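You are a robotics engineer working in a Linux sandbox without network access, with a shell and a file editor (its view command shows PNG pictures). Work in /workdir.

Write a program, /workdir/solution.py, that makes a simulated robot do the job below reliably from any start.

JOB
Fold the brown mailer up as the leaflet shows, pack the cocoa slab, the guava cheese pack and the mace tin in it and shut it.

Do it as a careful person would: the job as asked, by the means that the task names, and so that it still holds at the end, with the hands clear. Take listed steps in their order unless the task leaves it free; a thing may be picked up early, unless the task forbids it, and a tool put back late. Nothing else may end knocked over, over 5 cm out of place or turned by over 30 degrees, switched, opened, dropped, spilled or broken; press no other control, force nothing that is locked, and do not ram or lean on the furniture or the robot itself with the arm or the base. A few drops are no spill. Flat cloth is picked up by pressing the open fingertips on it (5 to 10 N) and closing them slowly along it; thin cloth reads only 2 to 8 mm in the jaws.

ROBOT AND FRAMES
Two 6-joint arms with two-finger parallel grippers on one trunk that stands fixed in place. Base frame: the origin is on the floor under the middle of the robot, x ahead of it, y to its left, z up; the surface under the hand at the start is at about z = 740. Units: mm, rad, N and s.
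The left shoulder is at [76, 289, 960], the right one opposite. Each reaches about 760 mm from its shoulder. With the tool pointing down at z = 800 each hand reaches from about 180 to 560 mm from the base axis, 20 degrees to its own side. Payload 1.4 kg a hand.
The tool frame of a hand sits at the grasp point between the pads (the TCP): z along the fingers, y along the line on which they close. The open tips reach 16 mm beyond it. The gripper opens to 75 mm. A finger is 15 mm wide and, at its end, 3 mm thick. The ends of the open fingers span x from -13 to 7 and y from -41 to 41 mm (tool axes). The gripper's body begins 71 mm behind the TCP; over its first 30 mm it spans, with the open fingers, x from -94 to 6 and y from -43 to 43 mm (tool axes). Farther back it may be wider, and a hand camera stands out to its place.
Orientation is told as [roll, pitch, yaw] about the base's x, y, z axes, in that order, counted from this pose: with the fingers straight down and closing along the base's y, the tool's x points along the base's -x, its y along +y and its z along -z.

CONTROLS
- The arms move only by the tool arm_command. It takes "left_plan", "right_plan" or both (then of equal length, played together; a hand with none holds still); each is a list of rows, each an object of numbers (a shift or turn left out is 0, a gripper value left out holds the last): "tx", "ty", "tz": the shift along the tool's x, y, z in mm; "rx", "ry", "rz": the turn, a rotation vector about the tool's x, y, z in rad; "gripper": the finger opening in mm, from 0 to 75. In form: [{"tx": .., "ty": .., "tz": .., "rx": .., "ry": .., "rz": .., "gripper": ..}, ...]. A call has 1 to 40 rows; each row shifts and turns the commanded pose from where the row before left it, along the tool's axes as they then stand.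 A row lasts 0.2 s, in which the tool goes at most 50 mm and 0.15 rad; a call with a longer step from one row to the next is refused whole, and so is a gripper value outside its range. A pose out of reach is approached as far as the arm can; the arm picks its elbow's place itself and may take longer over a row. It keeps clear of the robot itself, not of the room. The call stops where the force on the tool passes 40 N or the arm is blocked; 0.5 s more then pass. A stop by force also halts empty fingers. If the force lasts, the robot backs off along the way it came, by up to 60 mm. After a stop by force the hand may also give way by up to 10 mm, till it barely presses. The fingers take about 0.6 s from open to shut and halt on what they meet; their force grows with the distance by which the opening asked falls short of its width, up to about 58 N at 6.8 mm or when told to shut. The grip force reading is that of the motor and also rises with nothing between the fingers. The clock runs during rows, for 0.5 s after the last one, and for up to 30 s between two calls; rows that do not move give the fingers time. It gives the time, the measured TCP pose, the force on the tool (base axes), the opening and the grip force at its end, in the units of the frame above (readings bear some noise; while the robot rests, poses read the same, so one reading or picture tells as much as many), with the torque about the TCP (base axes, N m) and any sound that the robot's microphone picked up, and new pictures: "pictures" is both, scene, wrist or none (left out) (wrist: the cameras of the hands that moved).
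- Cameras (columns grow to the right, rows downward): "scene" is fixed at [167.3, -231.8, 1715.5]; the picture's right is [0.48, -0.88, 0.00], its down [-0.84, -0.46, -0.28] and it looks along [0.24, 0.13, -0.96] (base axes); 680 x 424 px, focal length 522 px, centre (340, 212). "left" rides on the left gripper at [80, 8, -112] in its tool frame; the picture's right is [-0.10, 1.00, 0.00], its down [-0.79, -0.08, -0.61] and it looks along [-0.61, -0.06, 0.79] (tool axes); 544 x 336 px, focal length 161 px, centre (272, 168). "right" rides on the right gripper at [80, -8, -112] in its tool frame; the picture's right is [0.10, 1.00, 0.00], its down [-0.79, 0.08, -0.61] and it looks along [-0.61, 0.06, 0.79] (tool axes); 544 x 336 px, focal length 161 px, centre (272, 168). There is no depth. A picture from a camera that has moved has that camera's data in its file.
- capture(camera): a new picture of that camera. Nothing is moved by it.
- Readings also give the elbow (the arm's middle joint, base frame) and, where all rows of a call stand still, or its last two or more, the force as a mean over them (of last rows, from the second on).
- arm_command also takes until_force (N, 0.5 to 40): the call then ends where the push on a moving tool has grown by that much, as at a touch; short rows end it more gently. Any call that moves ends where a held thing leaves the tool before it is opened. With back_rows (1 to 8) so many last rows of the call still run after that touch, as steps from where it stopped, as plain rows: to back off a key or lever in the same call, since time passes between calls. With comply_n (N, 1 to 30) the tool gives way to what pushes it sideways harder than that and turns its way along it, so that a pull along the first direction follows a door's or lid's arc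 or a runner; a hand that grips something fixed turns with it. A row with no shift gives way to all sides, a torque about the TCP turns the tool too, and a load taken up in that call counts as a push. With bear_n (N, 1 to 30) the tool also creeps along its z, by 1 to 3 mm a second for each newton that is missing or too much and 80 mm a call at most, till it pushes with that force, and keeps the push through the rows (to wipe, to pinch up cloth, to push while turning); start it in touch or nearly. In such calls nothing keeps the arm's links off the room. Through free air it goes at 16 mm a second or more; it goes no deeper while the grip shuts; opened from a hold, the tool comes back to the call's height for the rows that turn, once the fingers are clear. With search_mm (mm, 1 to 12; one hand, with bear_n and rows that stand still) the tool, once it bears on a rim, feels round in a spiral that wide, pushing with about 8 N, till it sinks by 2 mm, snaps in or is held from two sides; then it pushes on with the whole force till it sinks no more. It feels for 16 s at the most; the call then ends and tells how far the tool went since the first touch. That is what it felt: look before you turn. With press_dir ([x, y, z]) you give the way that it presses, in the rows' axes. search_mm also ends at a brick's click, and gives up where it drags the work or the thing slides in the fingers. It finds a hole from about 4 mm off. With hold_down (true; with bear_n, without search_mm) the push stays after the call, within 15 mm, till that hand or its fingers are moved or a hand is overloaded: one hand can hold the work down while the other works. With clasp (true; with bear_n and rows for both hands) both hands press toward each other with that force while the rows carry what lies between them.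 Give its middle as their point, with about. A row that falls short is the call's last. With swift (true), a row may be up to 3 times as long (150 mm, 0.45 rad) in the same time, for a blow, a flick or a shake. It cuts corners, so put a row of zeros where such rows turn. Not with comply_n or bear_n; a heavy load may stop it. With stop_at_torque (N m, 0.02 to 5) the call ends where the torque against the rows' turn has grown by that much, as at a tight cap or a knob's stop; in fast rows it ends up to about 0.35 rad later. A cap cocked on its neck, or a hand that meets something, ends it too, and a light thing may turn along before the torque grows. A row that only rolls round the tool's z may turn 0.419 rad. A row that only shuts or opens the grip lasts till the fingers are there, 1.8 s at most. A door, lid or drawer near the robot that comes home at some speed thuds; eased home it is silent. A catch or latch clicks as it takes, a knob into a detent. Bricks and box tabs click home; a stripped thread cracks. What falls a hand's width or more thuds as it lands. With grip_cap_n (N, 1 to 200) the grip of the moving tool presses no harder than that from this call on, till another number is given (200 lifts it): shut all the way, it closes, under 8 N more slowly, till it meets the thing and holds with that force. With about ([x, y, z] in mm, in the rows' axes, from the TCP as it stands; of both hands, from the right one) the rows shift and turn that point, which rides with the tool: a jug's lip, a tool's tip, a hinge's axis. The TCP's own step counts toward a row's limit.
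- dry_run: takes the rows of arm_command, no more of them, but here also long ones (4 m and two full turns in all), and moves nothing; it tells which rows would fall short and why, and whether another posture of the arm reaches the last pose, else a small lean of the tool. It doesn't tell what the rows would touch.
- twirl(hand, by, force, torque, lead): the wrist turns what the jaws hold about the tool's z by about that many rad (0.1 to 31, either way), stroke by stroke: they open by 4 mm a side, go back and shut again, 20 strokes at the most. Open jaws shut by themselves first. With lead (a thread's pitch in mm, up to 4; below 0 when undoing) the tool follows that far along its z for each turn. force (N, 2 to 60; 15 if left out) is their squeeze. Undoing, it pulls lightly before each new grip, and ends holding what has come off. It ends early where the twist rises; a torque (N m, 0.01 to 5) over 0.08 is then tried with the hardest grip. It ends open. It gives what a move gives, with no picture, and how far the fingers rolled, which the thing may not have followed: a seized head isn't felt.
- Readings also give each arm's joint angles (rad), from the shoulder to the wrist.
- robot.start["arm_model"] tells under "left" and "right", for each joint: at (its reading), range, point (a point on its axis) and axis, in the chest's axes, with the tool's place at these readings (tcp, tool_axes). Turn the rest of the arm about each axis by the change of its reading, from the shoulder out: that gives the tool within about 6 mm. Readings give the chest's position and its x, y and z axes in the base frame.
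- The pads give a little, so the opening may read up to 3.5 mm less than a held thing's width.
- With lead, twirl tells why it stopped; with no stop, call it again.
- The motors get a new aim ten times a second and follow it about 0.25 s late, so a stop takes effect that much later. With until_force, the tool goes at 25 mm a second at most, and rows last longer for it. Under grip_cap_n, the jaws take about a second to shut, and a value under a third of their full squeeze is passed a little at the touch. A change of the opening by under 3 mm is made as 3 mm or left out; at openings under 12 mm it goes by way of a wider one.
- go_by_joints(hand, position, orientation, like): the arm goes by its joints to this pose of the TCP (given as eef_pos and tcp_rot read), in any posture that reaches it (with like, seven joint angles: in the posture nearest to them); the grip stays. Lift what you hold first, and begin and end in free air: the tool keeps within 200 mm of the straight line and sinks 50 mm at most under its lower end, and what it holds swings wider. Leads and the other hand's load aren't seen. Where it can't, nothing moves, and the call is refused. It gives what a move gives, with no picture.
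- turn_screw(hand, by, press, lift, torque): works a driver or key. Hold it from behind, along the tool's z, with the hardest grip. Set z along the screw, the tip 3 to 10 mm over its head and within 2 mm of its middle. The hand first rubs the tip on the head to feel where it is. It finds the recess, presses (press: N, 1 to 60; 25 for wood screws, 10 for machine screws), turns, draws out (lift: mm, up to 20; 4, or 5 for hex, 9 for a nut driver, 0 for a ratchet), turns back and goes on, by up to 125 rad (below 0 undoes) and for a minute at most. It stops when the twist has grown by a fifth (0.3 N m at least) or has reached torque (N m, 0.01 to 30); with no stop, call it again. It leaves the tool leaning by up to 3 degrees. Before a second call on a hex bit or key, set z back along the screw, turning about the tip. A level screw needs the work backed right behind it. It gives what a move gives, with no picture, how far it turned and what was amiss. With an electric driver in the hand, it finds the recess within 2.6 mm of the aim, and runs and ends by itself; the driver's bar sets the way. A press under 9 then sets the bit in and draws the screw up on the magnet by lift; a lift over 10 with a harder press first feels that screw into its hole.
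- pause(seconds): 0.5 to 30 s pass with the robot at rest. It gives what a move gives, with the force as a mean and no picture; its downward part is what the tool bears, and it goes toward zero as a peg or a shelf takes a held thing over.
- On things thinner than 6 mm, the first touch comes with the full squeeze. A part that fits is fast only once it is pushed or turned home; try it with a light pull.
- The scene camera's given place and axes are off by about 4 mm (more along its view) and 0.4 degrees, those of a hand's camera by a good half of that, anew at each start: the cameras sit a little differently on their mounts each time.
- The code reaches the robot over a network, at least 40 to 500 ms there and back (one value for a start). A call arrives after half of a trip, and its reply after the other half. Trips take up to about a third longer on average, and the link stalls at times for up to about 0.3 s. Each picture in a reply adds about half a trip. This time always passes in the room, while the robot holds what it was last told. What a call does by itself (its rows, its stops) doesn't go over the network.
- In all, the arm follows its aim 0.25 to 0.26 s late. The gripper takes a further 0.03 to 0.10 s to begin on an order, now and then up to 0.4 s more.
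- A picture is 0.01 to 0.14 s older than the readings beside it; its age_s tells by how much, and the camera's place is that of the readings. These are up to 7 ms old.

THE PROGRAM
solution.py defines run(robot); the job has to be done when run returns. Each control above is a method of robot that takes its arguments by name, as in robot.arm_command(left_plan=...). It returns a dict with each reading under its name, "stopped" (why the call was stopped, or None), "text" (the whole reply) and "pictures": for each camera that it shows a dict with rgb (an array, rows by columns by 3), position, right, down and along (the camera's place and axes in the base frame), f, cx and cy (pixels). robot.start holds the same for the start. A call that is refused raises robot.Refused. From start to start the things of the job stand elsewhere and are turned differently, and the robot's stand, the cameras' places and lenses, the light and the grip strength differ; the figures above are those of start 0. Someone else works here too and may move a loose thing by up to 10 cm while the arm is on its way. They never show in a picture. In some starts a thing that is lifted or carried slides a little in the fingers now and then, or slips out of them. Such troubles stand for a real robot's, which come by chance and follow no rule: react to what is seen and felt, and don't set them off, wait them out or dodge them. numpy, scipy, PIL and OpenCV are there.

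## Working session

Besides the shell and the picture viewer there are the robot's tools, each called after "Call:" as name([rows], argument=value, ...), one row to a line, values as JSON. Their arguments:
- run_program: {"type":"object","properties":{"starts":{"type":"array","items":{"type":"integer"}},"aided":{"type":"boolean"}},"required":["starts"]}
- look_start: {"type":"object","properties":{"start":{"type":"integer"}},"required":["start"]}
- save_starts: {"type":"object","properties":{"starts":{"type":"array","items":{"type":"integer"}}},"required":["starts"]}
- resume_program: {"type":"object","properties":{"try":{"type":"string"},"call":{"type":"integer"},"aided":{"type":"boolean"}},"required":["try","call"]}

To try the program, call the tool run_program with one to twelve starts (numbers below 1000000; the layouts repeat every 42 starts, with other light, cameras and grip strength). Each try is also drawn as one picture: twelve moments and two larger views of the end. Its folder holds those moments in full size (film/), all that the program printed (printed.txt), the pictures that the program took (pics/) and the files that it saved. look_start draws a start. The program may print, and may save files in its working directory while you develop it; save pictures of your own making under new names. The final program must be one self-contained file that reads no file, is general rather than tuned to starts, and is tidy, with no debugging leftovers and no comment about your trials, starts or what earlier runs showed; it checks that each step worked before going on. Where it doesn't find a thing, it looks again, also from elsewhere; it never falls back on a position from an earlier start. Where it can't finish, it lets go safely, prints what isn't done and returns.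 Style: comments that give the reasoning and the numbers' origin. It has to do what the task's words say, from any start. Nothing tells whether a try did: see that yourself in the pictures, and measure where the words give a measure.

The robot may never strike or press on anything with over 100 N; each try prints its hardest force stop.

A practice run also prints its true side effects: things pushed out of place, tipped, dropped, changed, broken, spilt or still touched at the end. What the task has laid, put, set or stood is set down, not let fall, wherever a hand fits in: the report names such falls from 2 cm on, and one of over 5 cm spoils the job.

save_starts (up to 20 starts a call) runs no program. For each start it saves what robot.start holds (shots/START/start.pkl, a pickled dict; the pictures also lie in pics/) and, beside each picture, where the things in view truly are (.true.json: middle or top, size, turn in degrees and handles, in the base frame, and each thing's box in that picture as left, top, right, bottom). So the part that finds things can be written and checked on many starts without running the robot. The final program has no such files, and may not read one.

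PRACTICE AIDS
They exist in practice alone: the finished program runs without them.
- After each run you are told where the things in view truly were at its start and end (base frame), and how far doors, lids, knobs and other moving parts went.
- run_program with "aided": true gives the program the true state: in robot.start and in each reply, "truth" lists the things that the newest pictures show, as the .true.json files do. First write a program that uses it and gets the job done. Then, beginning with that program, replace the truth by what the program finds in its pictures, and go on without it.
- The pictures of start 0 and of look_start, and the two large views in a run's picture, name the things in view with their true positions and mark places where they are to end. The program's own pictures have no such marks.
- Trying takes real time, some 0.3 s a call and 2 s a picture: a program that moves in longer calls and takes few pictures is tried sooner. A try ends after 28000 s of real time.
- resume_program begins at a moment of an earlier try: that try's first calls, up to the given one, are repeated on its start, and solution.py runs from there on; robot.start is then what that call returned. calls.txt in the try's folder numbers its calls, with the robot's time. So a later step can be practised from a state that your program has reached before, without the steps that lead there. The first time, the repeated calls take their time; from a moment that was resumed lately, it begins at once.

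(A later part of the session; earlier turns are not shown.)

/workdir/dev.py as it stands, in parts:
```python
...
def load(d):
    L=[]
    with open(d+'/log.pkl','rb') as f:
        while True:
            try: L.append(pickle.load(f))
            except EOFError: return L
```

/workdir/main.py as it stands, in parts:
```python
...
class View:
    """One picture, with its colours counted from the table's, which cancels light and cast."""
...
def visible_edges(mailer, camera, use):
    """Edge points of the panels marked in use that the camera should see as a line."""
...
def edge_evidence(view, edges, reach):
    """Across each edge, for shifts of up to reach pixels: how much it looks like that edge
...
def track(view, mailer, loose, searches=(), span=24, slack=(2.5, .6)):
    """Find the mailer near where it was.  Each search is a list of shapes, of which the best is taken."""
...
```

```bash
cd /workdir && cat src/70_table.py
```

```text
# ---------------------------------------------------------------- clearing the table and laying the blank out

def ahead(u, v, z, lean):
    return Pose(vec(u, v, z), attitude(vec(0, sin(lean), -cos(lean)), -EY), 0)


# Two rounds of views that cover the table within reach; the second is used if the first fails.
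SURVEYS = [[ahead(130, 330, 250, 10), Pose(vec(250, 330, 250), aimed(88, 0, 0), 0),
            Pose(vec(430, 330, 230), aimed(88, 0, 0), 0), ahead(410, 290, 200, -5), ahead(340, 400, 230, 20)],
           [ahead(480, 340, 220, 5), Pose(vec(400, 440, 200), aimed(80, 0, 30), 0),
            Pose(vec(230, 420, 250), aimed(80, 0, -30), 0), ahead(200, 290, 200, -5)]]
# Close views of a good.  Glare on its top may hide it from one of these directions, not from all.
LOOKOUTS = [facing(UP * 8, aimed(*angles), distance).but(gap=70)
            for *angles, distance in [(65, 0, 0, 110), (45, 0, 0, 170), (88, 0, 60, 120), (88, 0, -60, 120), (45, 0, 80, 200),
                                      (65, 0, 0, 150), (88, 0, 100, 120), (88, 0, -100, 120), (88, 0, 80, 170), (88, 0, -80, 170)]]


def sees_past_trunk(pose, point):
    """Whether the camera's line of sight to a point clears the trunk's edge at x = 167, z = 860."""
    x, _, z = pose.tcp + pose.axes @ (80, 0, -112)
    return np.interp(860, [point[2], z], [point[0], x]) > 167


def take(tilt, lean=0, twist=0):
    """The jaws across a good, in its frame, with the camera over its near end."""
    point = vec(-3 - abs(twist) / 4, 0, 4 + abs(lean) / 2)
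    return Pose(point, attitude(vec(-sin(tilt), 0, -cos(tilt)), EX), 72).turned(EX, lean, point).turned(UP, twist, UP)


# At this tilt the fingers' slanted backs clear the box's side wall.
PACKING_GRIP = take(25)
# For a good at the edge of the reach or close under a shoulder, the squarest first.
GRIPS = [take(tilt, lean * k, twist * m) for lean, twist in ((0, 0), (0, 10), (6, 10), (8, 18))
         for tilt in (25, 10, 40, -12, -22) for k in (1, -1) for m in (1, -1) if (lean or k > 0) and (twist or m > 0)]


def touch(pose, force):
    """Land lightly first: a force that built up in the air would shift the landing."""
    return [pose.shifted(0, 0, 6), pose.pressing(1), pose.pressing(1), pose.pressing(force)]


class Clearer(Watcher):
    """Finds everything, moves the goods out of the way and drags the blank to where both
    hands can work on it."""
    CARRY = 25  # mm: carried just over the other goods, a good has no way to fall

    def __init__(self, robot):
        super().__init__(robot)
        self.goods = {}
        self.lead_side = -1    # the hand that raises the back wall; the lid is turned its way
        self.turntable = None  # where the blank is turned

    def survey(self, poses):
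        shots = []
        for pose in poses:
            for side in sorted(HAND, key=lambda s: s * self.arms[s].tcp[1]):
                self.travel(side, pose, BENCH)
            shots += [(side, self.snap(side)) for side in HAND]
        return shots

    def note_goods(self, views, names):
        """Note where these goods are; False if one is missing."""
        found = {name: min((find_good(view, name) for view in views), key=itemgetter(0)) for name in names}
        self.goods.update({name: place for name, (misfit, place) in found.items() if misfit < 12})
        return all(misfit < 12 for misfit, _ in found.values())

    def take_stock(self):
        shots = []
        for poses in SURVEYS:
            shots += self.survey(poses)
            views = [self.view(*shot) for shot in shots]
            score, blank = find_blank(views)
            if score < .45:
                continue
            self.believe(1, blank)
            self.note_goods(views, GOODS)
            self.board = find_leaflet(views, blank, self.goods.values())
            if min([self.calibrate(side) for side in HAND]) < 2:
                continue
            # With the arms' errors known, the same pictures give a much truer map.
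            views = [self.view(*shot) for shot in shots]
            if self.note_goods(views, GOODS):
                self.board = find_leaflet(views, find_blank(views)[1], self.goods.values())
                return self.choose_places()
        raise Failed('the blank and the three goods were not all found')

    def choose_places(self):
        """As far from the trunk as the leaflet allows, for the hands need room on that side.
        Turning the lid 20 degrees aside gains room for the hand that goes behind it."""
        def room(side, x):
            blank = self.mailer.at(x, -20 * side, -90 - 20 * side)
            corners = [(-55, 275), (55, 275), (-128, 190), (90, 325), (170, 320)]
            return on_map(self.board, np.array([vec(u * side, v, 0) for u, v in corners]) @ blank.axes.T + blank.origin).min()

        options = [(min(room(side, x), 15), x, -side) for side in HAND for x in range(325, 376, 5)]
        _, x, other = max(options)
        self.lead_side = side = -other
        self.work = self.mailer.at(x, -20 * side, -90 - 20 * side)
        spots = [vec(x, y, TABLE) for x in range(420, 329, -10) for y in (10, 40, -20)]
        self.turntable = max(spots, key=lambda spot: min(on_map(self.board, spot), BLANK_RADIUS + 15))

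    # The goods

    def hand_for(self, place):
        return 1 if place.origin[1] < 0 else -1

    def radial(self, side, point):
        """A frame at this point in which the hand comes from its shoulder."""
        x, y, _ = (self.arms[side].chain.points[0] - point) * side
        return BENCH.at(*point[:2], np.arctan2(y, x) / DEG)

    def grip_for(self, place, grips):
        """The first of these grips that the hand reaches, and the good's frame, either way round."""
        side = self.hand_for(place)
        frames = [place.at(*place.origin[:2], place.yaw + flip) for flip in (0, 180)]
        frames.sort(key=lambda frame: abs(wrap(frame.yaw - self.radial(side, place.origin).yaw)))
        return next(((grip, frame) for grip in grips for frame in frames
                     if all(self.reaches(side, grip.shifted(0, 0, lift), frame) for lift in (50, 0))), None)

    def sight(self, name):
        """Look at a good from close by, and again if it is not where it was."""
        for poses in [None] + SURVEYS:
            if poses and not self.note_goods([self.view(*shot) for shot in self.survey(poses)], [name]):
                continue
            side = self.hand_for(self.goods[name])
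            if apart(self.arms[-side].tcp, self.goods[name].origin) < 330:
                self.aside(-side)
            for pose in LOOKOUTS:
                frame = self.radial(side, self.goods[name].origin)
                if sees_past_trunk(self.placed(side, pose, frame), frame.origin - 48 * EX) and self.reaches(side, pose, frame):
                    self.travel(side, pose, frame)
                    misfit, place = find_good(self.view(side, self.snap(side)), name)
                    if misfit < 8:
                        moved, self.goods[name] = apart(place.origin, self.goods[name].origin), place
                        if misfit < 3.5 and moved < 40:
                            return place
        raise Failed(f'the {name} is not to be seen')

    def has(self, side, name):
        """Whether the jaws hold this good; held askew, it reads wider."""
        return self.arms[side].holding and -7 < self.arms[side].gap - GOODS[name][1] < 16

    def pick(self, name, grip, frame):
        """Take a good, gently enough for soft food, and lift it.  The arm's errors change with
        its posture, so the last aim is taken from right above."""
        side = self.hand_for(frame)
        for _ in range(3):
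            self.travel(side, grip.shifted(0, 0, 50), frame)
            misfit, place = find_good(self.view(side, self.snap(side)), name)
            if misfit > 3.5:
                break
            self.goods[name], off = place, apart(place.origin, frame.origin)
            frame = frame.at(*place.origin[:2], frame.yaw + wrap(2 * (place.yaw - frame.yaw)) / 2)
            if off > 30:
                return False
            if off < 10:
                break
        self.move(side, [grip.shifted(0, 0, 30), grip, grip], 80, frame)
        self.move(side, [grip.but(gap=0)] * 8, frame=frame, grip_cap_n=7)
        self.arms[side].holding = grip
        if not self.has(side, name):
            self.let_go(side)
            return False
        self.move(side, [grip.shifted(0, 0, self.CARRY).but(gap=None)], frame=frame)
        return True

    def put(self, side, name, pose, frame, lift):
        """Set the good down from above; False if it is no longer in the jaws."""
        arm, pose = self.arms[side], pose.but(gap=None)
        self.move(side, [pose] * 2, 60, frame)
        held = self.has(side, name)
        arm.holding = None
        self.move(side, [pose.but(gap=max(arm.gap, GOODS[name][1]) + 9)] * 3 + [pose.shifted(0, 0, lift)], frame=frame)
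        return held

    def in_the_way(self, point):
        """Whether the blank, on its way to the work place, or a hand at work would come there."""
        start = self.mailer
        way = [replace(start, origin=start.origin + (self.turntable - start.middle) * part) for part in np.linspace(0, 1, 8)]
        if any(start.angles.values()):
            way = [start]
        return (min(apart(point, self.turntable), apart(point, self.work.middle)) < BLANK_RADIUS + 80
                or min(card_distance(blank.frames(), point[None])[0] for blank in way) < 65)

    def free_spot(self, name, side, grip):
        """A frame out of the way, where that hand can set the good down and take it for packing."""
        others = [place.origin for other, place in self.goods.items() if other != name]
        spots = [vec(x, -side * u, TABLE) for x in range(360, 541, 20) for u in range(300, 521 if side > 0 else 411, 20)]
        for spot in sorted(spots, key=lambda spot: apart(spot, vec(360, -side * 370, 0))):
            frame = self.radial(side, spot)
            if (all(apart(spot, other) > 105 for other in others) and not self.in_the_way(spot)
                    and all(self.reaches(side, pose.shifted(0, 0, 60), frame) for pose in (grip, PACKING_GRIP))):
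                return frame
        return None

    def draw_in(self, name):
        """Slide a good that no grip reaches toward the middle of the reach, under a light fingertip."""
        place = self.goods[name]
        side = self.hand_for(place)
        way = unit(vec(420, -330 * side, TABLE) - place.origin)
        start, end = (replace(BENCH, origin=place.origin + way * distance) for distance in (12, 82))
        for angles in (45, 90, 90), (60, -90, 90), (60, -90, -90):
            tip = Pose(UP * THICK, aimed(*angles), 0)
            if all(self.reaches(side, tip.shifted(0, 0, lift), frame) for lift in (0, 40) for frame in (start, end)):
                self.travel(side, tip.shifted(0, 0, 40), start)
                self.move(side, touch(tip, 3), 60, start)
                self.move(side, [tip.pressing(3), tip, tip.shifted(0, 0, 40)], 60, end)
                self.goods[name] = replace(place, origin=place.origin + way * 60)
                self.sight(name)
                return
        raise Failed(f'the {name} is out of reach')

    def set_aside(self, name, may_shuffle=True):
        """One try at moving a good to a free spot."""
        place = self.sight(name)
        side, grip = self.hand_for(place), self.grip_for(place, GRIPS)
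        if not grip:
            return self.draw_in(name)
        spot = self.free_spot(name, side, grip[0])
        if not spot:
            neighbour = min(set(self.goods) - {name}, key=lambda other: apart(self.goods[other].origin, vec(440, -side * 360, 0)))
            if not may_shuffle:
                raise Failed(f'there is no room for the {name}')
            return self.set_aside(neighbour, False)
        if self.pick(name, *grip):
            self.move(side, [grip[0].shifted(0, 0, self.CARRY).but(gap=None)], 120, spot)
            if self.put(side, name, grip[0].shifted(0, 0, 1), spot, 60):
                self.goods[name] = spot

    def clear_table(self):
        for name in sorted(GOODS, key=lambda name: -abs(self.goods[name].origin[1])):
            self.persist(f'the {name} stays in the way', partial(self.set_aside, name),
                         lambda: not self.in_the_way(self.goods[name].origin)
                         and self.grip_for(self.goods[name], [PACKING_GRIP]), 6)

    # The blank

    def find_flat(self):
        """Look at the blank after it has been moved; the picture also improves the arm's model.
        False if the hands had to leave their places to find it."""
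        self.forget_place()
        side = self.hand_for(self.mailer)
        if self.learn(side, self.snap(side)) or self.see(side):
            return True
        score, blank = find_blank([self.view(*shot) for shot in self.survey(SURVEYS[0][:3])])
        if score > .45:
            self.believe(side, blank)
        self.aside(-side)
        self.look(side, FROM_ABOVE)
        return False

    def fingertips(self, frame):
        """Poses in this frame for both fingertips, as wide apart as leaves them well inside the card."""
        tips = {}
        for side in HAND:
            for u in range(110, 50, -5):
                tips[side] = Pose(vec(u, 0, CARD), attitude(vec(-.3, 0, -1), vec(1, -.5, 0)), 0)
                around = self.placed(side, tips[side], frame).point + 14 * np.c_[COMPASS.T, np.zeros(24)]
                if card_distance(self.mailer.frames(), around).max() < 2:
                    break
        return tips

    def drag(self):
        """One stroke toward the work place: first to the turntable, there round by up to 50
        degrees.  Where only one fingertip reaches the blank, it is drawn along but not turned."""
        def stroke(twist):
            return [BENCH.at(*(blank.middle + (goal - blank.middle) * part)[:2], -90 + twist * (part - .5))
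                    for part in np.linspace(0, 1, 5)]

        def hover():
            for side in sorted(tips, key=lambda s: apart(self.arms[s].tcp, blank.middle)):
                self.travel(side, tips[side].shifted(0, 0, 50), frames[0])

        def go(frame, poses, speed=60):
            self.play({side: [self.placed(side, pose, frame) for pose in poses(side)] for side in tips}, speed)

        blank, wanted = self.mailer, wrap(self.work.yaw - self.mailer.yaw)
        goal = self.work.middle if abs(wanted) < 25 else self.turntable
        for most in (50, 30, 15, 0) if apart(blank.middle, goal) < 60 else (0,):
            frames = stroke(twist := np.clip(wanted, -most, most))
            tips = self.fingertips(frames[0])
            if all(self.reaches(side, tips[side].shifted(0, 0, 50), frames[0]) for side in HAND):
                break
        else:
            side = self.hand_for(blank)
            tips = {side: tips[side].but(point=vec(0, 0, CARD))}
            self.aside(-side)
        hover()
        stayed = self.find_flat()
        if apart(self.mailer.middle, blank.middle) > 12:
            return
        if not stayed:
            hover()
        force, lead = 7 / len(tips), dict.fromkeys(tips, np.zeros(3))
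        go(frames[0], lambda side: touch(tips[side], force))
        self.play({side: [self.placed(side, tips[side].pressing(force), f) for f in frames[1:]] for side in tips}, 60)
        for _ in range(2):  # the soft arms lag by a centimetre or two
            for side in tips:
                lead[side] = lead[side] + (tips[side].point - self.where(side, frame=frames[-1]).point) * (1, 1, 0)
            go(frames[-1], lambda side: [tips[side].pressing(force).shifted(*lead[side])])
        go(frames[-1], lambda side: [tips[side], tips[side].shifted(0, 0, 90)], 100)
        axes = turn(UP, twist) @ blank.axes
        self.believe(1, replace(blank, origin=goal - axes[:, 1] * 45, axes=axes))
        self.find_flat()

    def lay_out(self):
        self.persist('the blank could not be dragged into place', self.drag, lambda: not self.astray(10, 4), 14)
        for side in HAND:
            self.calibrate(side)
```

```bash
cd /workdir && ls runs | tail -15; ls runs/090_start204 | head -50; cat tmp/pics.py; cat tmp/d.sh; cat dev.py
```

```text
087_start143
088_start24
089_start143
090_start172
090_start173
090_start176
090_start185
090_start190
090_start192
090_start202
090_start203
090_start204
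090_start206
090_start208
090_start209
calls.txt
ck0.pkl
ck50.pkl
ck60.pkl
ck70.pkl
dev.txt
film
film.png
log.pkl
pics
printed.txt
see74.pkl
see89.pkl
see91.pkl
see93.pkl
see96.pkl
solution.py
import sys; sys.path.insert(0,'/workdir')
from dev import load
import numpy as np, cv2
run=sys.argv[1]; ns=[int(a) for a in sys.argv[2:]]
L=load('runs/'+run); ims=[]
for e in L:
    if e['n'] in ns:
        for k,p in e['pictures'].items():
            im=cv2.resize(p['rgb'][...,::-1].copy(),(544,336)); cv2.putText(im,f"{e['n']} {k}",(5,18),0,.6,(0,255,255),2); ims.append(im)
while len(ims)%3: ims.append(ims[0]*0)
cv2.imwrite('tmp/o.png',np.vstack([np.hstack(ims[i:i+3]) for i in range(0,len(ims),3)]))
print([e['n'] for e in L if e['pictures']])
#!/bin/bash
# tmp/d.sh RUN from to  -> dev.txt lines
awk -v a=$2 -v b=$3 '{n=$1; sub("@","",n)} n+0>=a && n+0<=b' runs/$1/dev.txt | sed 's/approach\/look/ap/; s/^  //' | cut -c1-${4:-170}
import sys,pickle,time,os,glob,traceback,inspect; sys.path.insert(0,'/workdir')
import numpy as np, main as M
np.set_printoptions(precision=1,suppress=True,linewidth=200)
TN={'front':'front wall','back':'back wall','lid':'lid','flap':'tuck flap'}
for m,w in('+','right '),('-','left '): TN.update({k+m:w+v for k,v in{'front ear':'front ear','back ear':'back ear','outer':'outer wall','top':'wall top','inner':'inner wall','wing':'lid wing'}.items()})
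def sh(k): return k.replace('front ear','fe').replace('back ear','be').replace('outer','o').replace('inner','i').replace('top','t').replace('wing','w').replace('front','F').replace('back','B')
def note(*a):
    with open('dev.txt','a') as f: print(*a,file=f)
def who(): return '/'.join([f.name for f in traceback.extract_stack() if f.filename.endswith('main.py') and f.name not in('move','play','persist','<lambda>','<listcomp>','take','snap','go')][1:][-3:])
class Rec:
    def __init__(s,robot,n=0,ever=None):
        s.rb=robot; s.start=robot.start; s.Refused=robot.Refused; s.ever=ever or {}; s.n=n; s.t=0; s.last={}; s.p=None; s.force=False; s.keep('start',{},robot.start)
    def angles(s): return {k:s.ever[v]['now'] for k,v in TN.items() if v in s.ever}
    def state(s):
        m=s.ever.get('brown mailer'); d={sh(k):round(v) for k,v in s.angles().items()}
        if m: d['at']=(*map(int,m['centre']),int(m['yaw']),m['tilt'])
        for g in M.GOODS:
            if g in s.ever: t=s.ever[g]; d[g[:5]]=(*map(int,t['centre']),int(t['yaw']),t['tilt'])
        return d
    def keep(s,name,kw,r):
        s.r=r; s.ever.update({t['name'].replace('brown mailer ',''):t for t in r.get('truth',[])}); s.t=r.get('time_s',s.t)
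        with open('log.pkl','ab') as f: pickle.dump(dict(r,call=name,n=s.n,pictures={k:v for k,v in r.get('pictures',{}).items() if name!='arm_command'}),f)
        d=s.state(); ch={k:v for k,v in d.items() if np.abs(np.array(v)-np.array(s.last.get(k,0))).max()>=2}; s.last.update(ch)
        x=[f'CLIP {k[:5]} {r[k].split('(')[1][:80].replace('the arm ','')}' for k in r if ' hand' in k and not k.startswith('stop')]+([f"STOP {r['stopped'][11:82].replace('the force on the tool passed its limit','')}"] if r.get('stopped') else [])+([f"HEARD {r['heard']}"] if r.get('heard') else [])
        if name=='arm_command' and s.p:
            for sd,h in M.HAND.items():
                if h+'_plan' in kw and (ch or x):
                    a=s.p.arms[sd]; a.read(r); x.append(f"{h[0]}{s.p.where(sd,a.goal.tool*(1,sd,1)).point.round().astype(int)}g{a.gap:.1f}")
        if ch or x: note(f'  {s.n} {s.t:.0f}s',who(),' '.join(f'{k}={v}' for k,v in ch.items()).replace(', ',','),*x)
        if any(k.startswith(('CLIP','STOP')) for k in x) and s.__dict__.setdefault('said',[]).count(who())<1: s.said.append(who()); print('  ',s.n,who(),x[0][:100])
    def __getattr__(s,name):
        def f(**kw):
            if name=='arm_command' and s.force: kw['pictures']='wrist'
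            r=getattr(s.rb,name)(**kw); s.n+=1; s.keep(name,kw,r); return r
        return f
class Dev(M.Packer):
    step=0
    def mark(s,tag):
        rb=s.robot; d={k:v for k,v in s.__dict__.items() if k!='robot'}
        pickle.dump(dict(d=d,t=rb.t,n=rb.n,ever=rb.ever,tcp=s.arms[1].tcp),open(f'ck{rb.n}.pkl','wb')); note(f'@{rb.n} {rb.t:.0f}s',tag)
    def persist(s,what,attempt,done,*a):
        k=[0]
        def go():
            if s.robot.n>760: raise M.Failed('dev: too long')
            k[0]+=1; s.mark(f'try {k[0]}: {what}')
            try: attempt()
            except M.Mishap as e: note(f'  {s.robot.n} MISHAP',str(e)[:60]); 'stopped' in str(e) or print('  ',s.robot.n,'MISHAP',str(e)[:40]); raise
        try: super().persist(what,go,done,*a)
        finally: s.counts.append(k[0])
    def see(s,side,*ranges):
        names=[k for q in ranges for k in q[0]]
        view=s.view(side,s.snap(side)); before=s.mailer; s._v=view
        pickle.dump((view.rgb,view.camera,np.median(s.tints[side],0),before,s.loose,ranges,s.robot.angles(),s.robot.ever.get('brown mailer'),who()),open(f'see{s.robot.n}.pkl','wb'))
        s.view=lambda *a:view; s.snap=lambda *a:None; tr=M.track; fits=[]
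        M.track=lambda *a,**k:(fits.append(tr(*a,**k)),fits[-1])[1]
        try: ok=super().see(side,*ranges)
        finally: del s.view,s.snap,s._v; M.track=tr
        f=fits[-1]; T=s.robot.angles(); m=s.robot.ever['brown mailer']
        bad=' '.join(f'{sh(k)}:{v:.0f}/{T[k]:.0f}' for k,v in f.mailer.angles.items() if k in T and (k in names or abs(v-T[k])>6.5))
        note(f'  {s.robot.n} see {M.HAND[side][0]}',who(),'ok' if ok else 'BAD',len(fits),f'{f.share:.2f}/{f.matched:.0f}',np.r_[f.mailer.origin[:2]-m['centre'][:2],M.wrap(f.mailer.yaw-m['yaw'])].round().astype(int),bad)
        return ok
def drive(robot,stop=99,force=(),hook=None):
    t=robot.start.get('time_s',0); p=Dev.__new__(Dev)
    if t>0:
        for f in sorted(glob.glob('/workdir/runs/*/ck*.pkl'),key=os.path.getmtime)[::-1]:
            if f.split('/')[-2].split('start')[1]!=os.getcwd().split('start')[-1]: continue
            c=pickle.load(open(f,'rb'))
            if abs(c['t']-t)<.5 and np.abs(c['tcp']-robot.start['right_eef_pos']).max()<1.5: break
        else: raise SystemExit('no checkpoint')
        rb=Rec(robot,c['n'],c['ever']); Dev.__init__(p,type('R',(),{'start':pickle.load(open('/workdir/shots/34/start.pkl','rb'))})); p.__dict__.update(c['d']); p.robot=rb
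    else: rb=Rec(robot); Dev.__init__(p,rb)
    rb.p=p; t0=time.time(); out=[]
    if hook: hook(p)
    try:
        for k,(name,st) in enumerate(p.steps()):
            if k<p.step: continue
            if k>=stop: p.step=k; p.mark('END'); break
            p.step=k; p.counts=[]; rb.force=k in force; p.mark('STEP '+name); n=rb.n; st(); out.append(f'{k}@{n}{p.counts}'.replace(' ',''))
        else: p.hands_clear(); out.append('DONE')
    except Exception as e:
        out.append(f'{k}@{n}{p.counts} FAIL {type(e).__name__} {e}'); note(traceback.format_exc()[-700:])
    for c in('left','right','scene'): rb.capture(camera=c)
    print(*out,f'n={rb.n} {rb.t:.0f}s real {time.time()-t0:.0f}s'); note('FINAL',rb.state())
def load(d):
    L=[]
    with open(d+'/log.pkl','rb') as f:
        while True:
            try: L.append(pickle.load(f))
            except EOFError: return L
```

```bash
cd /workdir && cat src/10_base.py src/20_model.py src/99_run.py
```

```text
"""Fold the die-cut mailer, pack the three goods and shut it.

The two hand cameras do all the seeing: a jointed model of the blank is fitted to their
pictures, which gives its place, the angle of every crease and the errors of the arms.
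Card springs back, so each crease is folded well past its mark, looked at and corrected.

Units are mm, N and s; creases and tool attitudes are in degrees.  The mailer's own frame
has its origin on the table under the floor's middle, u to the right, v toward the lid and
z up.  Moves are written for the right hand (side +1) and mirrored for the left (side -1).
"""
import re
from collections import namedtuple
from contextlib import suppress
from dataclasses import dataclass, field, replace
from functools import partial
from operator import attrgetter, itemgetter

import cv2
import numpy as np
from scipy.optimize import least_squares
from scipy.spatial.transform import Rotation

DEG = np.pi / 180
TABLE = 740.0
HAND = {1: 'right', -1: 'left'}


class Failed(Exception):
    """A step that cannot be completed."""


class Mishap(Exception):
    """A bump, a slip or a missed grip: the attempt is given up, and the step is tried again."""


def vec(*values):
    return np.array(values, float)


EX, EY, UP = np.eye(3)


def unit(v):
    return np.asarray(v, float) / np.linalg.norm(v)


def apart(a, b):
    """The distance between points as seen from above."""
    return np.linalg.norm((a - b)[..., :2], axis=-1)


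def cos(degrees):
    return np.cos(degrees * DEG)


def sin(degrees):
    return np.sin(degrees * DEG)


def wrap(degrees):
    return (degrees + 180) % 360 - 180


def skew(v):
    return np.array([[0, -v[2], v[1]], [v[2], 0, -v[0]], [-v[1], v[0], 0]])


def rot(rotvec):
    angle = np.sqrt(np.dot(rotvec, rotvec)) + 1e-12
    k = skew(np.asarray(rotvec) / angle)
    return np.eye(3) + np.sin(angle) * k + (1 - np.cos(angle)) * k @ k


def turn(axis, degrees):
    return rot(np.asarray(axis) * degrees * DEG)


def log_rot(matrix):
    return Rotation.from_matrix(matrix).as_rotvec()


def nearest_rotation(matrix):
    u, _, v = np.linalg.svd(matrix)
    return u @ v


# ---------------------------------------------------------------- the mailer

# The die-cut's outline, measured from pictures of the flat blank.  Panels of the right half
# end in '+', those of the left in '-'.  A crease's angle is 0 when flat and 90 when home.
CARD = 2.8
FLOOR_U, FLOOR_V = 83.3, 51.5       # half sizes of the floor
WALL, LID, FLAP = 65.0, 99.5, 58.7  # from each panel's crease to its far edge
EAR_U, WING_U = 79.8, 72.0          # creases of the ears and of the lid's wings
BLANK_RADIUS = 237.0
RIM = WALL + CARD / 2               # height of the box


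def die_cut():
    """name: (parent, point on the crease, its axis, outline anticlockwise)"""
    def flip(points):
        return [(-u, v) for u, v in points][::-1]

    def both(points):
        return points + flip(points)

    panels = {
        'floor': (None, (0, 0), (1, 0), both([(83.3, -51.5), (83.3, 51.5)])),
        'front': ('floor', (0, -51.5), (-1, 0),
                  both([(.1, -106.5), (7.5, -109.5), (11, -117.5), (79.8, -117.5), (79.8, -51.5)])),
        'back': ('floor', (0, 51.5), (1, 0), both([(79.8, 51.5), (79.8, 116.5)])),
        'lid': ('back', (0, 116.5), (1, 0), both([(72, 116.5), (72, 216)])),
        'flap': ('lid', (0, 216), (1, 0), both([(68.5, 216), (68.5, 256), (63.5, 268), (53, 274.7)])),
    }
    ear = [(79.8, 55), (127.7, 55.5), (127.7, 99.5), (100, 114), (79.8, 114.5)]
    half = [
        ('front ear', 'front', 79.8, [(u, -v) for u, v in ear][::-1]),
        ('back ear', 'back', 79.8, ear),
        ('outer', 'floor', 83.3, [(83.3, -53), (148.3, -53), (148.3, 53), (83.3, 53)]),
        ('top', 'outer', 148.3, [(148.3, -49), (155, -49), (155, 49), (148.3, 49)]),
        ('inner', 'top', 155, [(155, -49), (219, -45), (219, 45), (155, 49)]),
        ('wing', 'lid', 72, [(72, 118), (90, 124), (105, 134), (118, 147), (128, 160),
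                             (128, 190.3), (72, 207.5)]),
    ]
    for side, mark in (1, '+'), (-1, '-'):
        for name, parent, u, outline in half:
            panels[name + mark] = (parent if parent in panels else parent + mark, (u * side, 0),
                                   (0, -side), outline if side > 0 else flip(outline))
    return panels


def sided(name, side):
    return name + ('+' if side > 0 else '-')


def panel_map():
    """The number of the panel at each mm of the flat blank, -1 beside it."""
    grid = np.full((512, 512), -1, np.int16)
    for k, (*_, outline) in enumerate(PANELS.values()):
        cv2.fillPoly(grid, [np.rint((np.array(outline) + MAP_ORIGIN) * 8).astype(int)], k, shift=3)
    return grid


def rim_samples():
    """Points every 6 mm along all panels' edges, their outward normals and their panels."""
    found = []
    for k, (*_, outline) in enumerate(PANELS.values()):
        for a, b in zip(np.array(outline), np.roll(outline, -1, 0)):
            length = np.linalg.norm(b - a)
            along = (b - a) / length
            found += [(*(a + along * t), 0, along[1], -along[0], 0, k)
                      for t in np.linspace(3, length - 3, int(length // 6)) if length > 9]
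    found = np.array(found)
    return found[:, :3], found[:, 3:6], found[:, 6].astype(int)


def carried_by(name):
    """The panels that move when this crease does."""
    return [name] + [n for child, p in PANELS.items() if p[0] == name for n in carried_by(child)]


PANELS = die_cut()
NAMES = list(PANELS)
MAP_ORIGIN = vec(256, 176)
PANEL_MAP = panel_map()
RIM_POINT, RIM_NORMAL, RIM_PANEL = rim_samples()
CARRIES = {name: np.isin(NAMES, carried_by(name)) for name in NAMES}


@dataclass(frozen=True)
class Mailer:
    """The mailer's frame in the base frame, and its creases."""
    origin: np.ndarray
    axes: np.ndarray
    angles: dict = field(default_factory=lambda: dict.fromkeys(NAMES, 0.0))

    @property
    def yaw(self):
        return np.arctan2(self.axes[1, 0], self.axes[0, 0]) / DEG

    @property
    def middle(self):
        """The middle of the flat blank, which lies within BLANK_RADIUS of it."""
        return self.origin + self.axes[:, 1] * 45

    def at(self, x, y, yaw):
        return replace(self, origin=vec(x, y, TABLE), axes=turn(UP, yaw))

    def level(self):
        return self.at(*self.origin[:2], self.yaw)

    def folded(self, angles):
        return replace(self, angles={**self.angles, **angles})

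    def frames(self):
        """Rotation and shift of each panel from the flat drawing to the base frame."""
        found = {'floor': (self.axes, self.origin + self.axes[:, 2] * CARD / 2)}
        for name in NAMES[1:]:
            parent, point, axis, _ = PANELS[name]
            fold, point = turn(vec(*axis, 0), self.angles[name]), vec(*point, 0)
            axes, shift = found[parent]
            found[name] = axes @ fold, shift + axes @ (point - fold @ point)
        return tuple(np.array(part) for part in zip(*found.values()))


def cast(frames, eye, rays):
    """The first panel that each ray meets (-1: none), and after how many ray lengths."""
    axes, shifts = frames
    start = np.einsum('ki,kij->kj', eye - shifts, axes)[:, None]
    along = rays @ axes
    reach = -start[..., 2] / (along[..., 2] + 1e-9)
    cell = np.clip(start[..., :2] + along[..., :2] * reach[..., None] + MAP_ORIGIN + .5, 0, 511).astype(int)
    hit = (PANEL_MAP[cell[..., 1], cell[..., 0]] == np.arange(len(axes))[:, None]) & (reach > 0)
    reach = np.where(hit, reach, np.inf)
    return np.where(hit.any(0), reach.argmin(0), -1), reach.min(0)


def panel_distances():
    """For each panel, the distance from it of each mm of the flat drawing."""
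    return np.array([cv2.distanceTransform((PANEL_MAP != k).astype('u1'), cv2.DIST_L2, 3) for k in range(len(NAMES))])


PANEL_DISTANCES = panel_distances()


def card_distance(frames, points):
    local = (points - frames[1][:, None]) @ frames[0]
    spot = local[..., :2] + MAP_ORIGIN
    cell = np.rint(np.clip(spot, 0, 511)).astype(int)
    aside = PANEL_DISTANCES[np.arange(len(NAMES))[:, None], cell[..., 1], cell[..., 0]]
    aside = aside + np.linalg.norm(spot - cell, axis=-1)
    return np.hypot(aside, local[..., 2]).min(0) - CARD / 2


def run(robot):
    packer = Packer(robot)
    steps = packer.steps()
    for k, (_, step) in enumerate(steps):
        try:
            step()
        except (Failed, Mishap, robot.Refused) as trouble:
            print(f'Stopped: {trouble}. Not done: {", ".join(name for name, _ in steps[k:])}.')
            break
    else:
        print('The mailer is folded, packed and shut.')
    try:
        packer.hands_clear()
    except (Mishap, robot.Refused) as trouble:
        print(f'The hands could not be drawn clear: {trouble}.')
```

```bash
cd /workdir && tmp/d.sh 090_start204 45 100; python3 tmp/pics.py 090_start204 73 74 78 79 82 83 86 87 89
```

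```text
@50 92s STEP clearing the table
@50 92s try 1: the cocoa slab stays in the way
56 107s set_aside/pick cocoa=(241,289,748,-179,0) l[ 213 -275    6]g44.9
57 108s set_aside/pick cocoa=(240,289,769,-179,0) l[ 214 -275   28]g44.9
58 110s set_aside cocoa=(367,397,773,-163,1) l[ 381 -271   31]g44.9
59 112s set_aside/put cocoa=(369,397,749,-162,0) l[ 383 -270    7]g44.9
@60 114s try 1: the guava cheese pack stays in the way
66 125s set_aside/pick guava=(377,278,748,178,0) l[ 308 -170    6]g41.8
67 126s set_aside/pick guava=(371,278,768,178,1) l[ 304 -174   27]g41.8
68 128s set_aside guava=(461,357,773,-174,1) l[ 424 -173   30]g41.8
69 129s set_aside/put guava=(461,357,749,-174,0) l[ 425 -175    7]g41.8
@70 132s STEP laying the blank out
@70 132s try 1: the blank could not be dragged into place
74 see r drag/find_flat BAD 2 0.34/64 [ 0 -1  1] 
89 see r drag/find_flat/look BAD 2 0.33/35 [0 0 1] 
91 see r drag/find_flat/look BAD 2 0.60/36 [ 0 -2  1] 
93 see r drag/find_flat/look BAD 2 0.34/35 [ 0 -1  1] 
94 174s find_flat/look/travel  CLIP right row 8: would meet the robot's body; short by 12.0 mm and 0.105 rad) r[161 -35 180]g0.0
95 175s look/travel/settle  CLIP right row 1: would meet the robot's body; short by 12.0 mm and 0.122 rad) r[162 -35 180]g0.0
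96 see r drag/find_flat/look BAD 2 0.23/30 [-10 -10   2] 
[0, 3, 4, 7, 8, 11, 12, 15, 16, 19, 20, 23, 25, 27, 29, 31, 33, 35, 38, 40, 42, 44, 46, 48, 50, 52, 54, 62, 64, 73, 74, 77, 78, 81, 82, 85, 86, 89, 91, 93, 96, 97, 98, 99]
```

View /workdir/tmp/o.png

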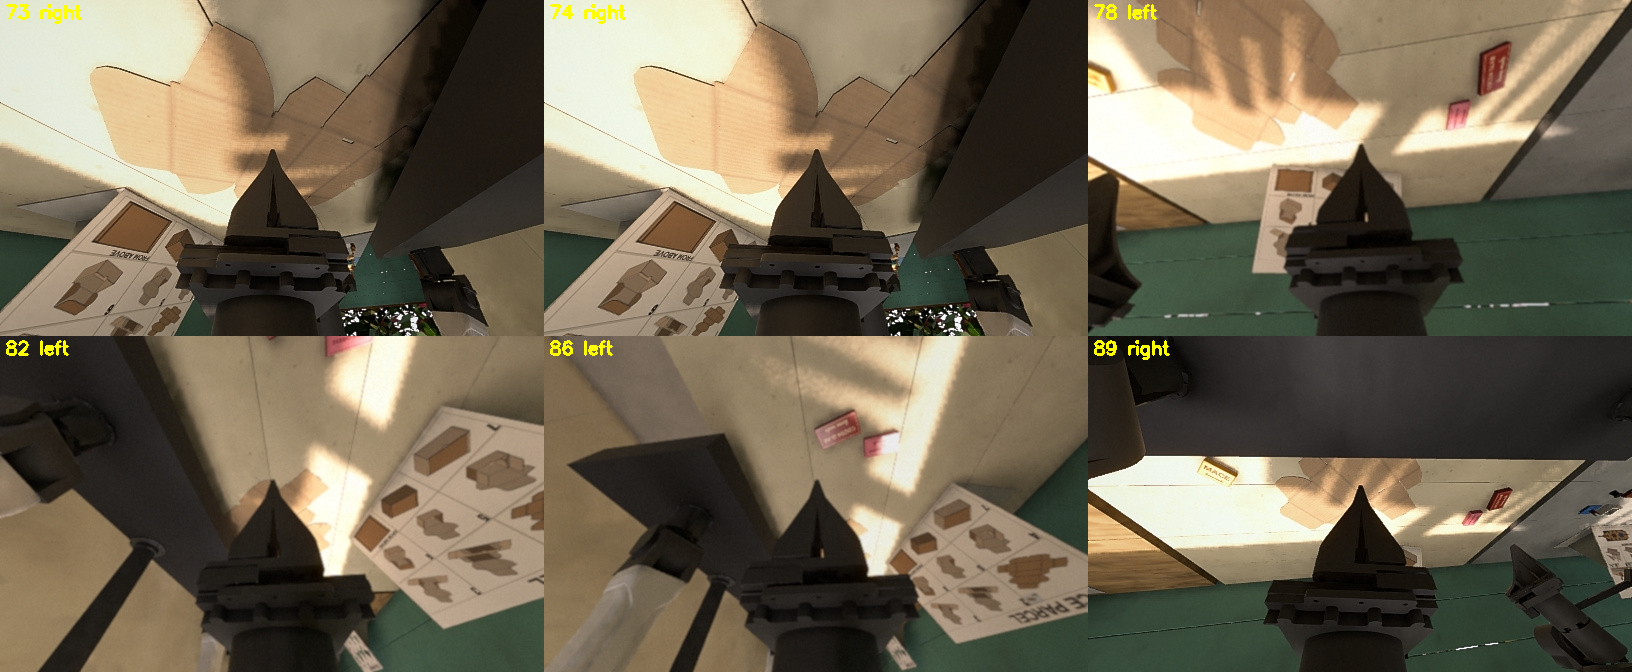

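```bash
cd /workdir && cat > tmp/lay.py <<'E'
import sys,pickle; sys.path.insert(0,'/workdir')
import numpy as np, cv2, main as M
rows=[]
for f in sys.argv[1:]:
    rgb,cam,tint,m,loose,ranges,ang,truth,who=pickle.load(open('runs/'+f+'.pkl','rb'))
    v=M.View(rgb,cam,tint); fit=M.track(v,m,loose,ranges)
    print(f,tint,fit.share,fit.matched,who)
    e=M.visible_edges(fit.mailer,cam,np.ones(len(M.NAMES),bool)); ev,kn,_=M.edge_evidence(v,e,2)
    im=rgb[...,::-1].copy()
    for p,b,k,o in zip(e.pixel,ev.max(1),kn[:,2],e.outline):
        if o: cv2.circle(im,tuple(np.rint(p).astype(int)),1,(255,0,0) if not k else (0,255,0) if b>.2 else (0,0,255),-1)
    c=np.dstack([(1-v.known)*255,v.card*255,v.card*255]).astype('u1')
    r=cv2.applyColorMap(np.clip((v.red+.15)/.4*255,0,255).astype('u1'),cv2.COLORMAP_JET)
    rows.append(np.hstack([im,c,r]))
cv2.imwrite('tmp/o.png',np.vstack(rows))
E
python3 tmp/lay.py 090_start204/see74 090_start204/see89 090_start204/see91
```

```text
090_start204/see74 [-0.01058261 -0.11244398] 0.343302373529498 64.27588895481529 drag/find_flat
090_start204/see89 [-0.01058261 -0.11244398] 0.3315582041459529 34.652225727721365 drag/find_flat/look
090_start204/see91 [-0.01058261 -0.11244398] 0.6032993589459733 35.59309020855673 drag/find_flat/look
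```

View /workdir/tmp/o.png

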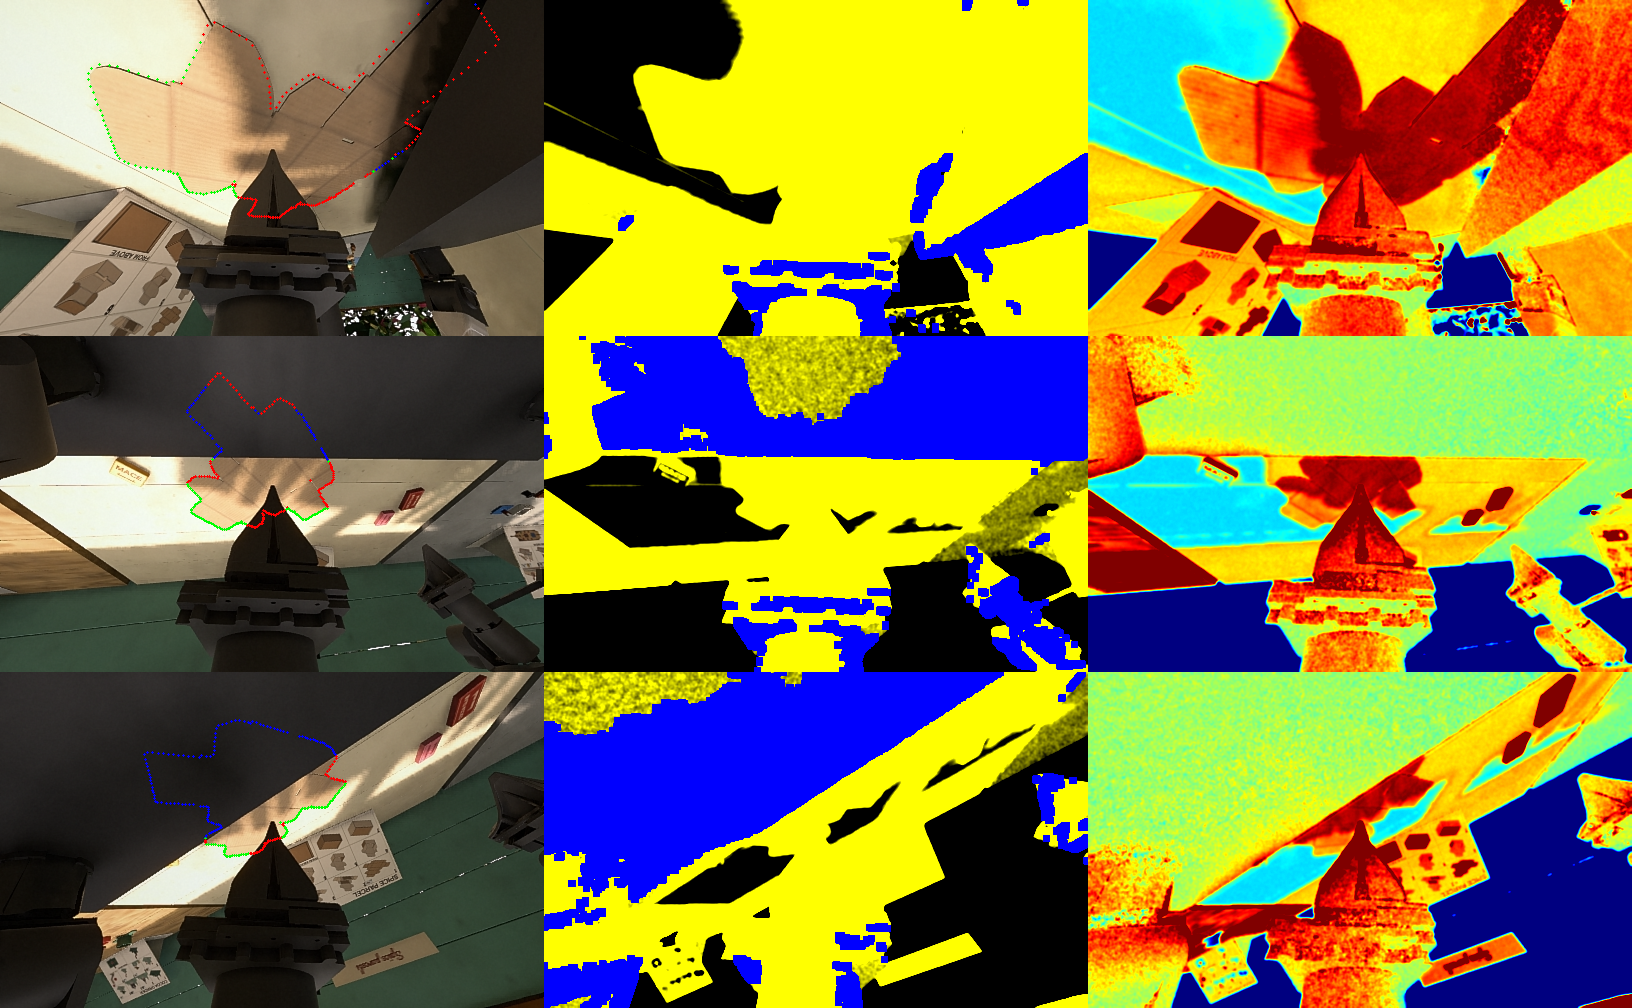

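```bash
cd /workdir; ls shots | wc -l; ls shots | tr '\n' ' '; df -h . | tail -1; ls runs/*/see*.pkl | wc -l; nproc
```

```text
42
0 1 10 11 12 13 14 15 16 17 18 19 2 20 21 22 23 24 25 26 27 28 29 3 30 31 32 33 34 35 36 37 38 39 4 40 41 5 6 7 8 9 /dev/vda        252G   10G   72G  13% /
3042
2
```

Call:
save_starts(starts=[1000,1001,1002,1003,1004,1005,1006,1007,1008,1009,1010,1011,1012,1013,1014,1015,1016,1017,1018,1019])

```text
shots/1000: start.pkl, pics/000_scene.true.json, pics/000_right.true.json, pics/000_left.true.json
shots/1001: start.pkl, pics/000_scene.true.json, pics/000_right.true.json, pics/000_left.true.json
shots/1002: start.pkl, pics/000_scene.true.json, pics/000_right.true.json, pics/000_left.true.json
shots/1003: start.pkl, pics/000_scene.true.json, pics/000_right.true.json, pics/000_left.true.json
shots/1004: start.pkl, pics/000_scene.true.json, pics/000_right.true.json, pics/000_left.true.json
shots/1005: start.pkl, pics/000_scene.true.json, pics/000_right.true.json, pics/000_left.true.json
shots/1006: start.pkl, pics/000_scene.true.json, pics/000_right.true.json, pics/000_left.true.json
shots/1007: start.pkl, pics/000_scene.true.json, pics/000_right.true.json, pics/000_left.true.json
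shots/1008: start.pkl, pics/000_scene.true.json, pics/000_right.true.json, pics/000_left.true.json
shots/1009: start.pkl, pics/000_scene.true.json, pics/000_right.true.json, pics/000_left.true.json
shots/1010: start.pkl, pics/000_scene.true.json, pics/000_right.true.json, pics/000_left.true.json
shots/1011: start.pkl, pics/000_scene.true.json, pics/000_right.true.json, pics/000_left.true.json
shots/1012: start.pkl, pics/000_scene.true.json, pics/000_right.true.json, pics/000_left.true.json
shots/1013: start.pkl, pics/000_scene.true.json, pics/000_right.true.json, pics/000_left.true.json
shots/1014: start.pkl, pics/000_scene.true.json, pics/000_right.true.json, pics/000_left.true.json
shots/1015: start.pkl, pics/000_scene.true.json, pics/000_right.true.json, pics/000_left.true.json
shots/1016: start.pkl, pics/000_scene.true.json, pics/000_right.true.json, pics/000_left.true.json
shots/1017: start.pkl, pics/000_scene.true.json, pics/000_right.true.json, pics/000_left.true.json
shots/1018: start.pkl, pics/000_scene.true.json, pics/000_right.true.json, pics/000_left.true.json
shots/1019: start.pkl, pics/000_scene.true.json, pics/000_right.true.json, pics/000_left.true.json
```

```bash
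cd /workdir && cat > tmp/m2.py <<'E'
import sys,cv2,numpy as np
ims=[]
for n in sys.argv[2:]:
    im=cv2.imread(f'shots/{n}/pics/000_{sys.argv[1]}.png'); im=cv2.resize(im,(238,148),interpolation=cv2.INTER_AREA); cv2.putText(im,f'{n} ({int(n)%42})',(3,14),0,.5,(0,0,255),2); ims.append(im)
while len(ims)%8: ims.append(ims[0]*0)
cv2.imwrite('tmp/o.png',np.vstack([np.hstack(ims[i:i+8]) for i in range(0,len(ims),8)]))
E
python3 tmp/m2.py scene $(seq 0 41) $(seq 1000 1019)
```

```text
(no output)
```

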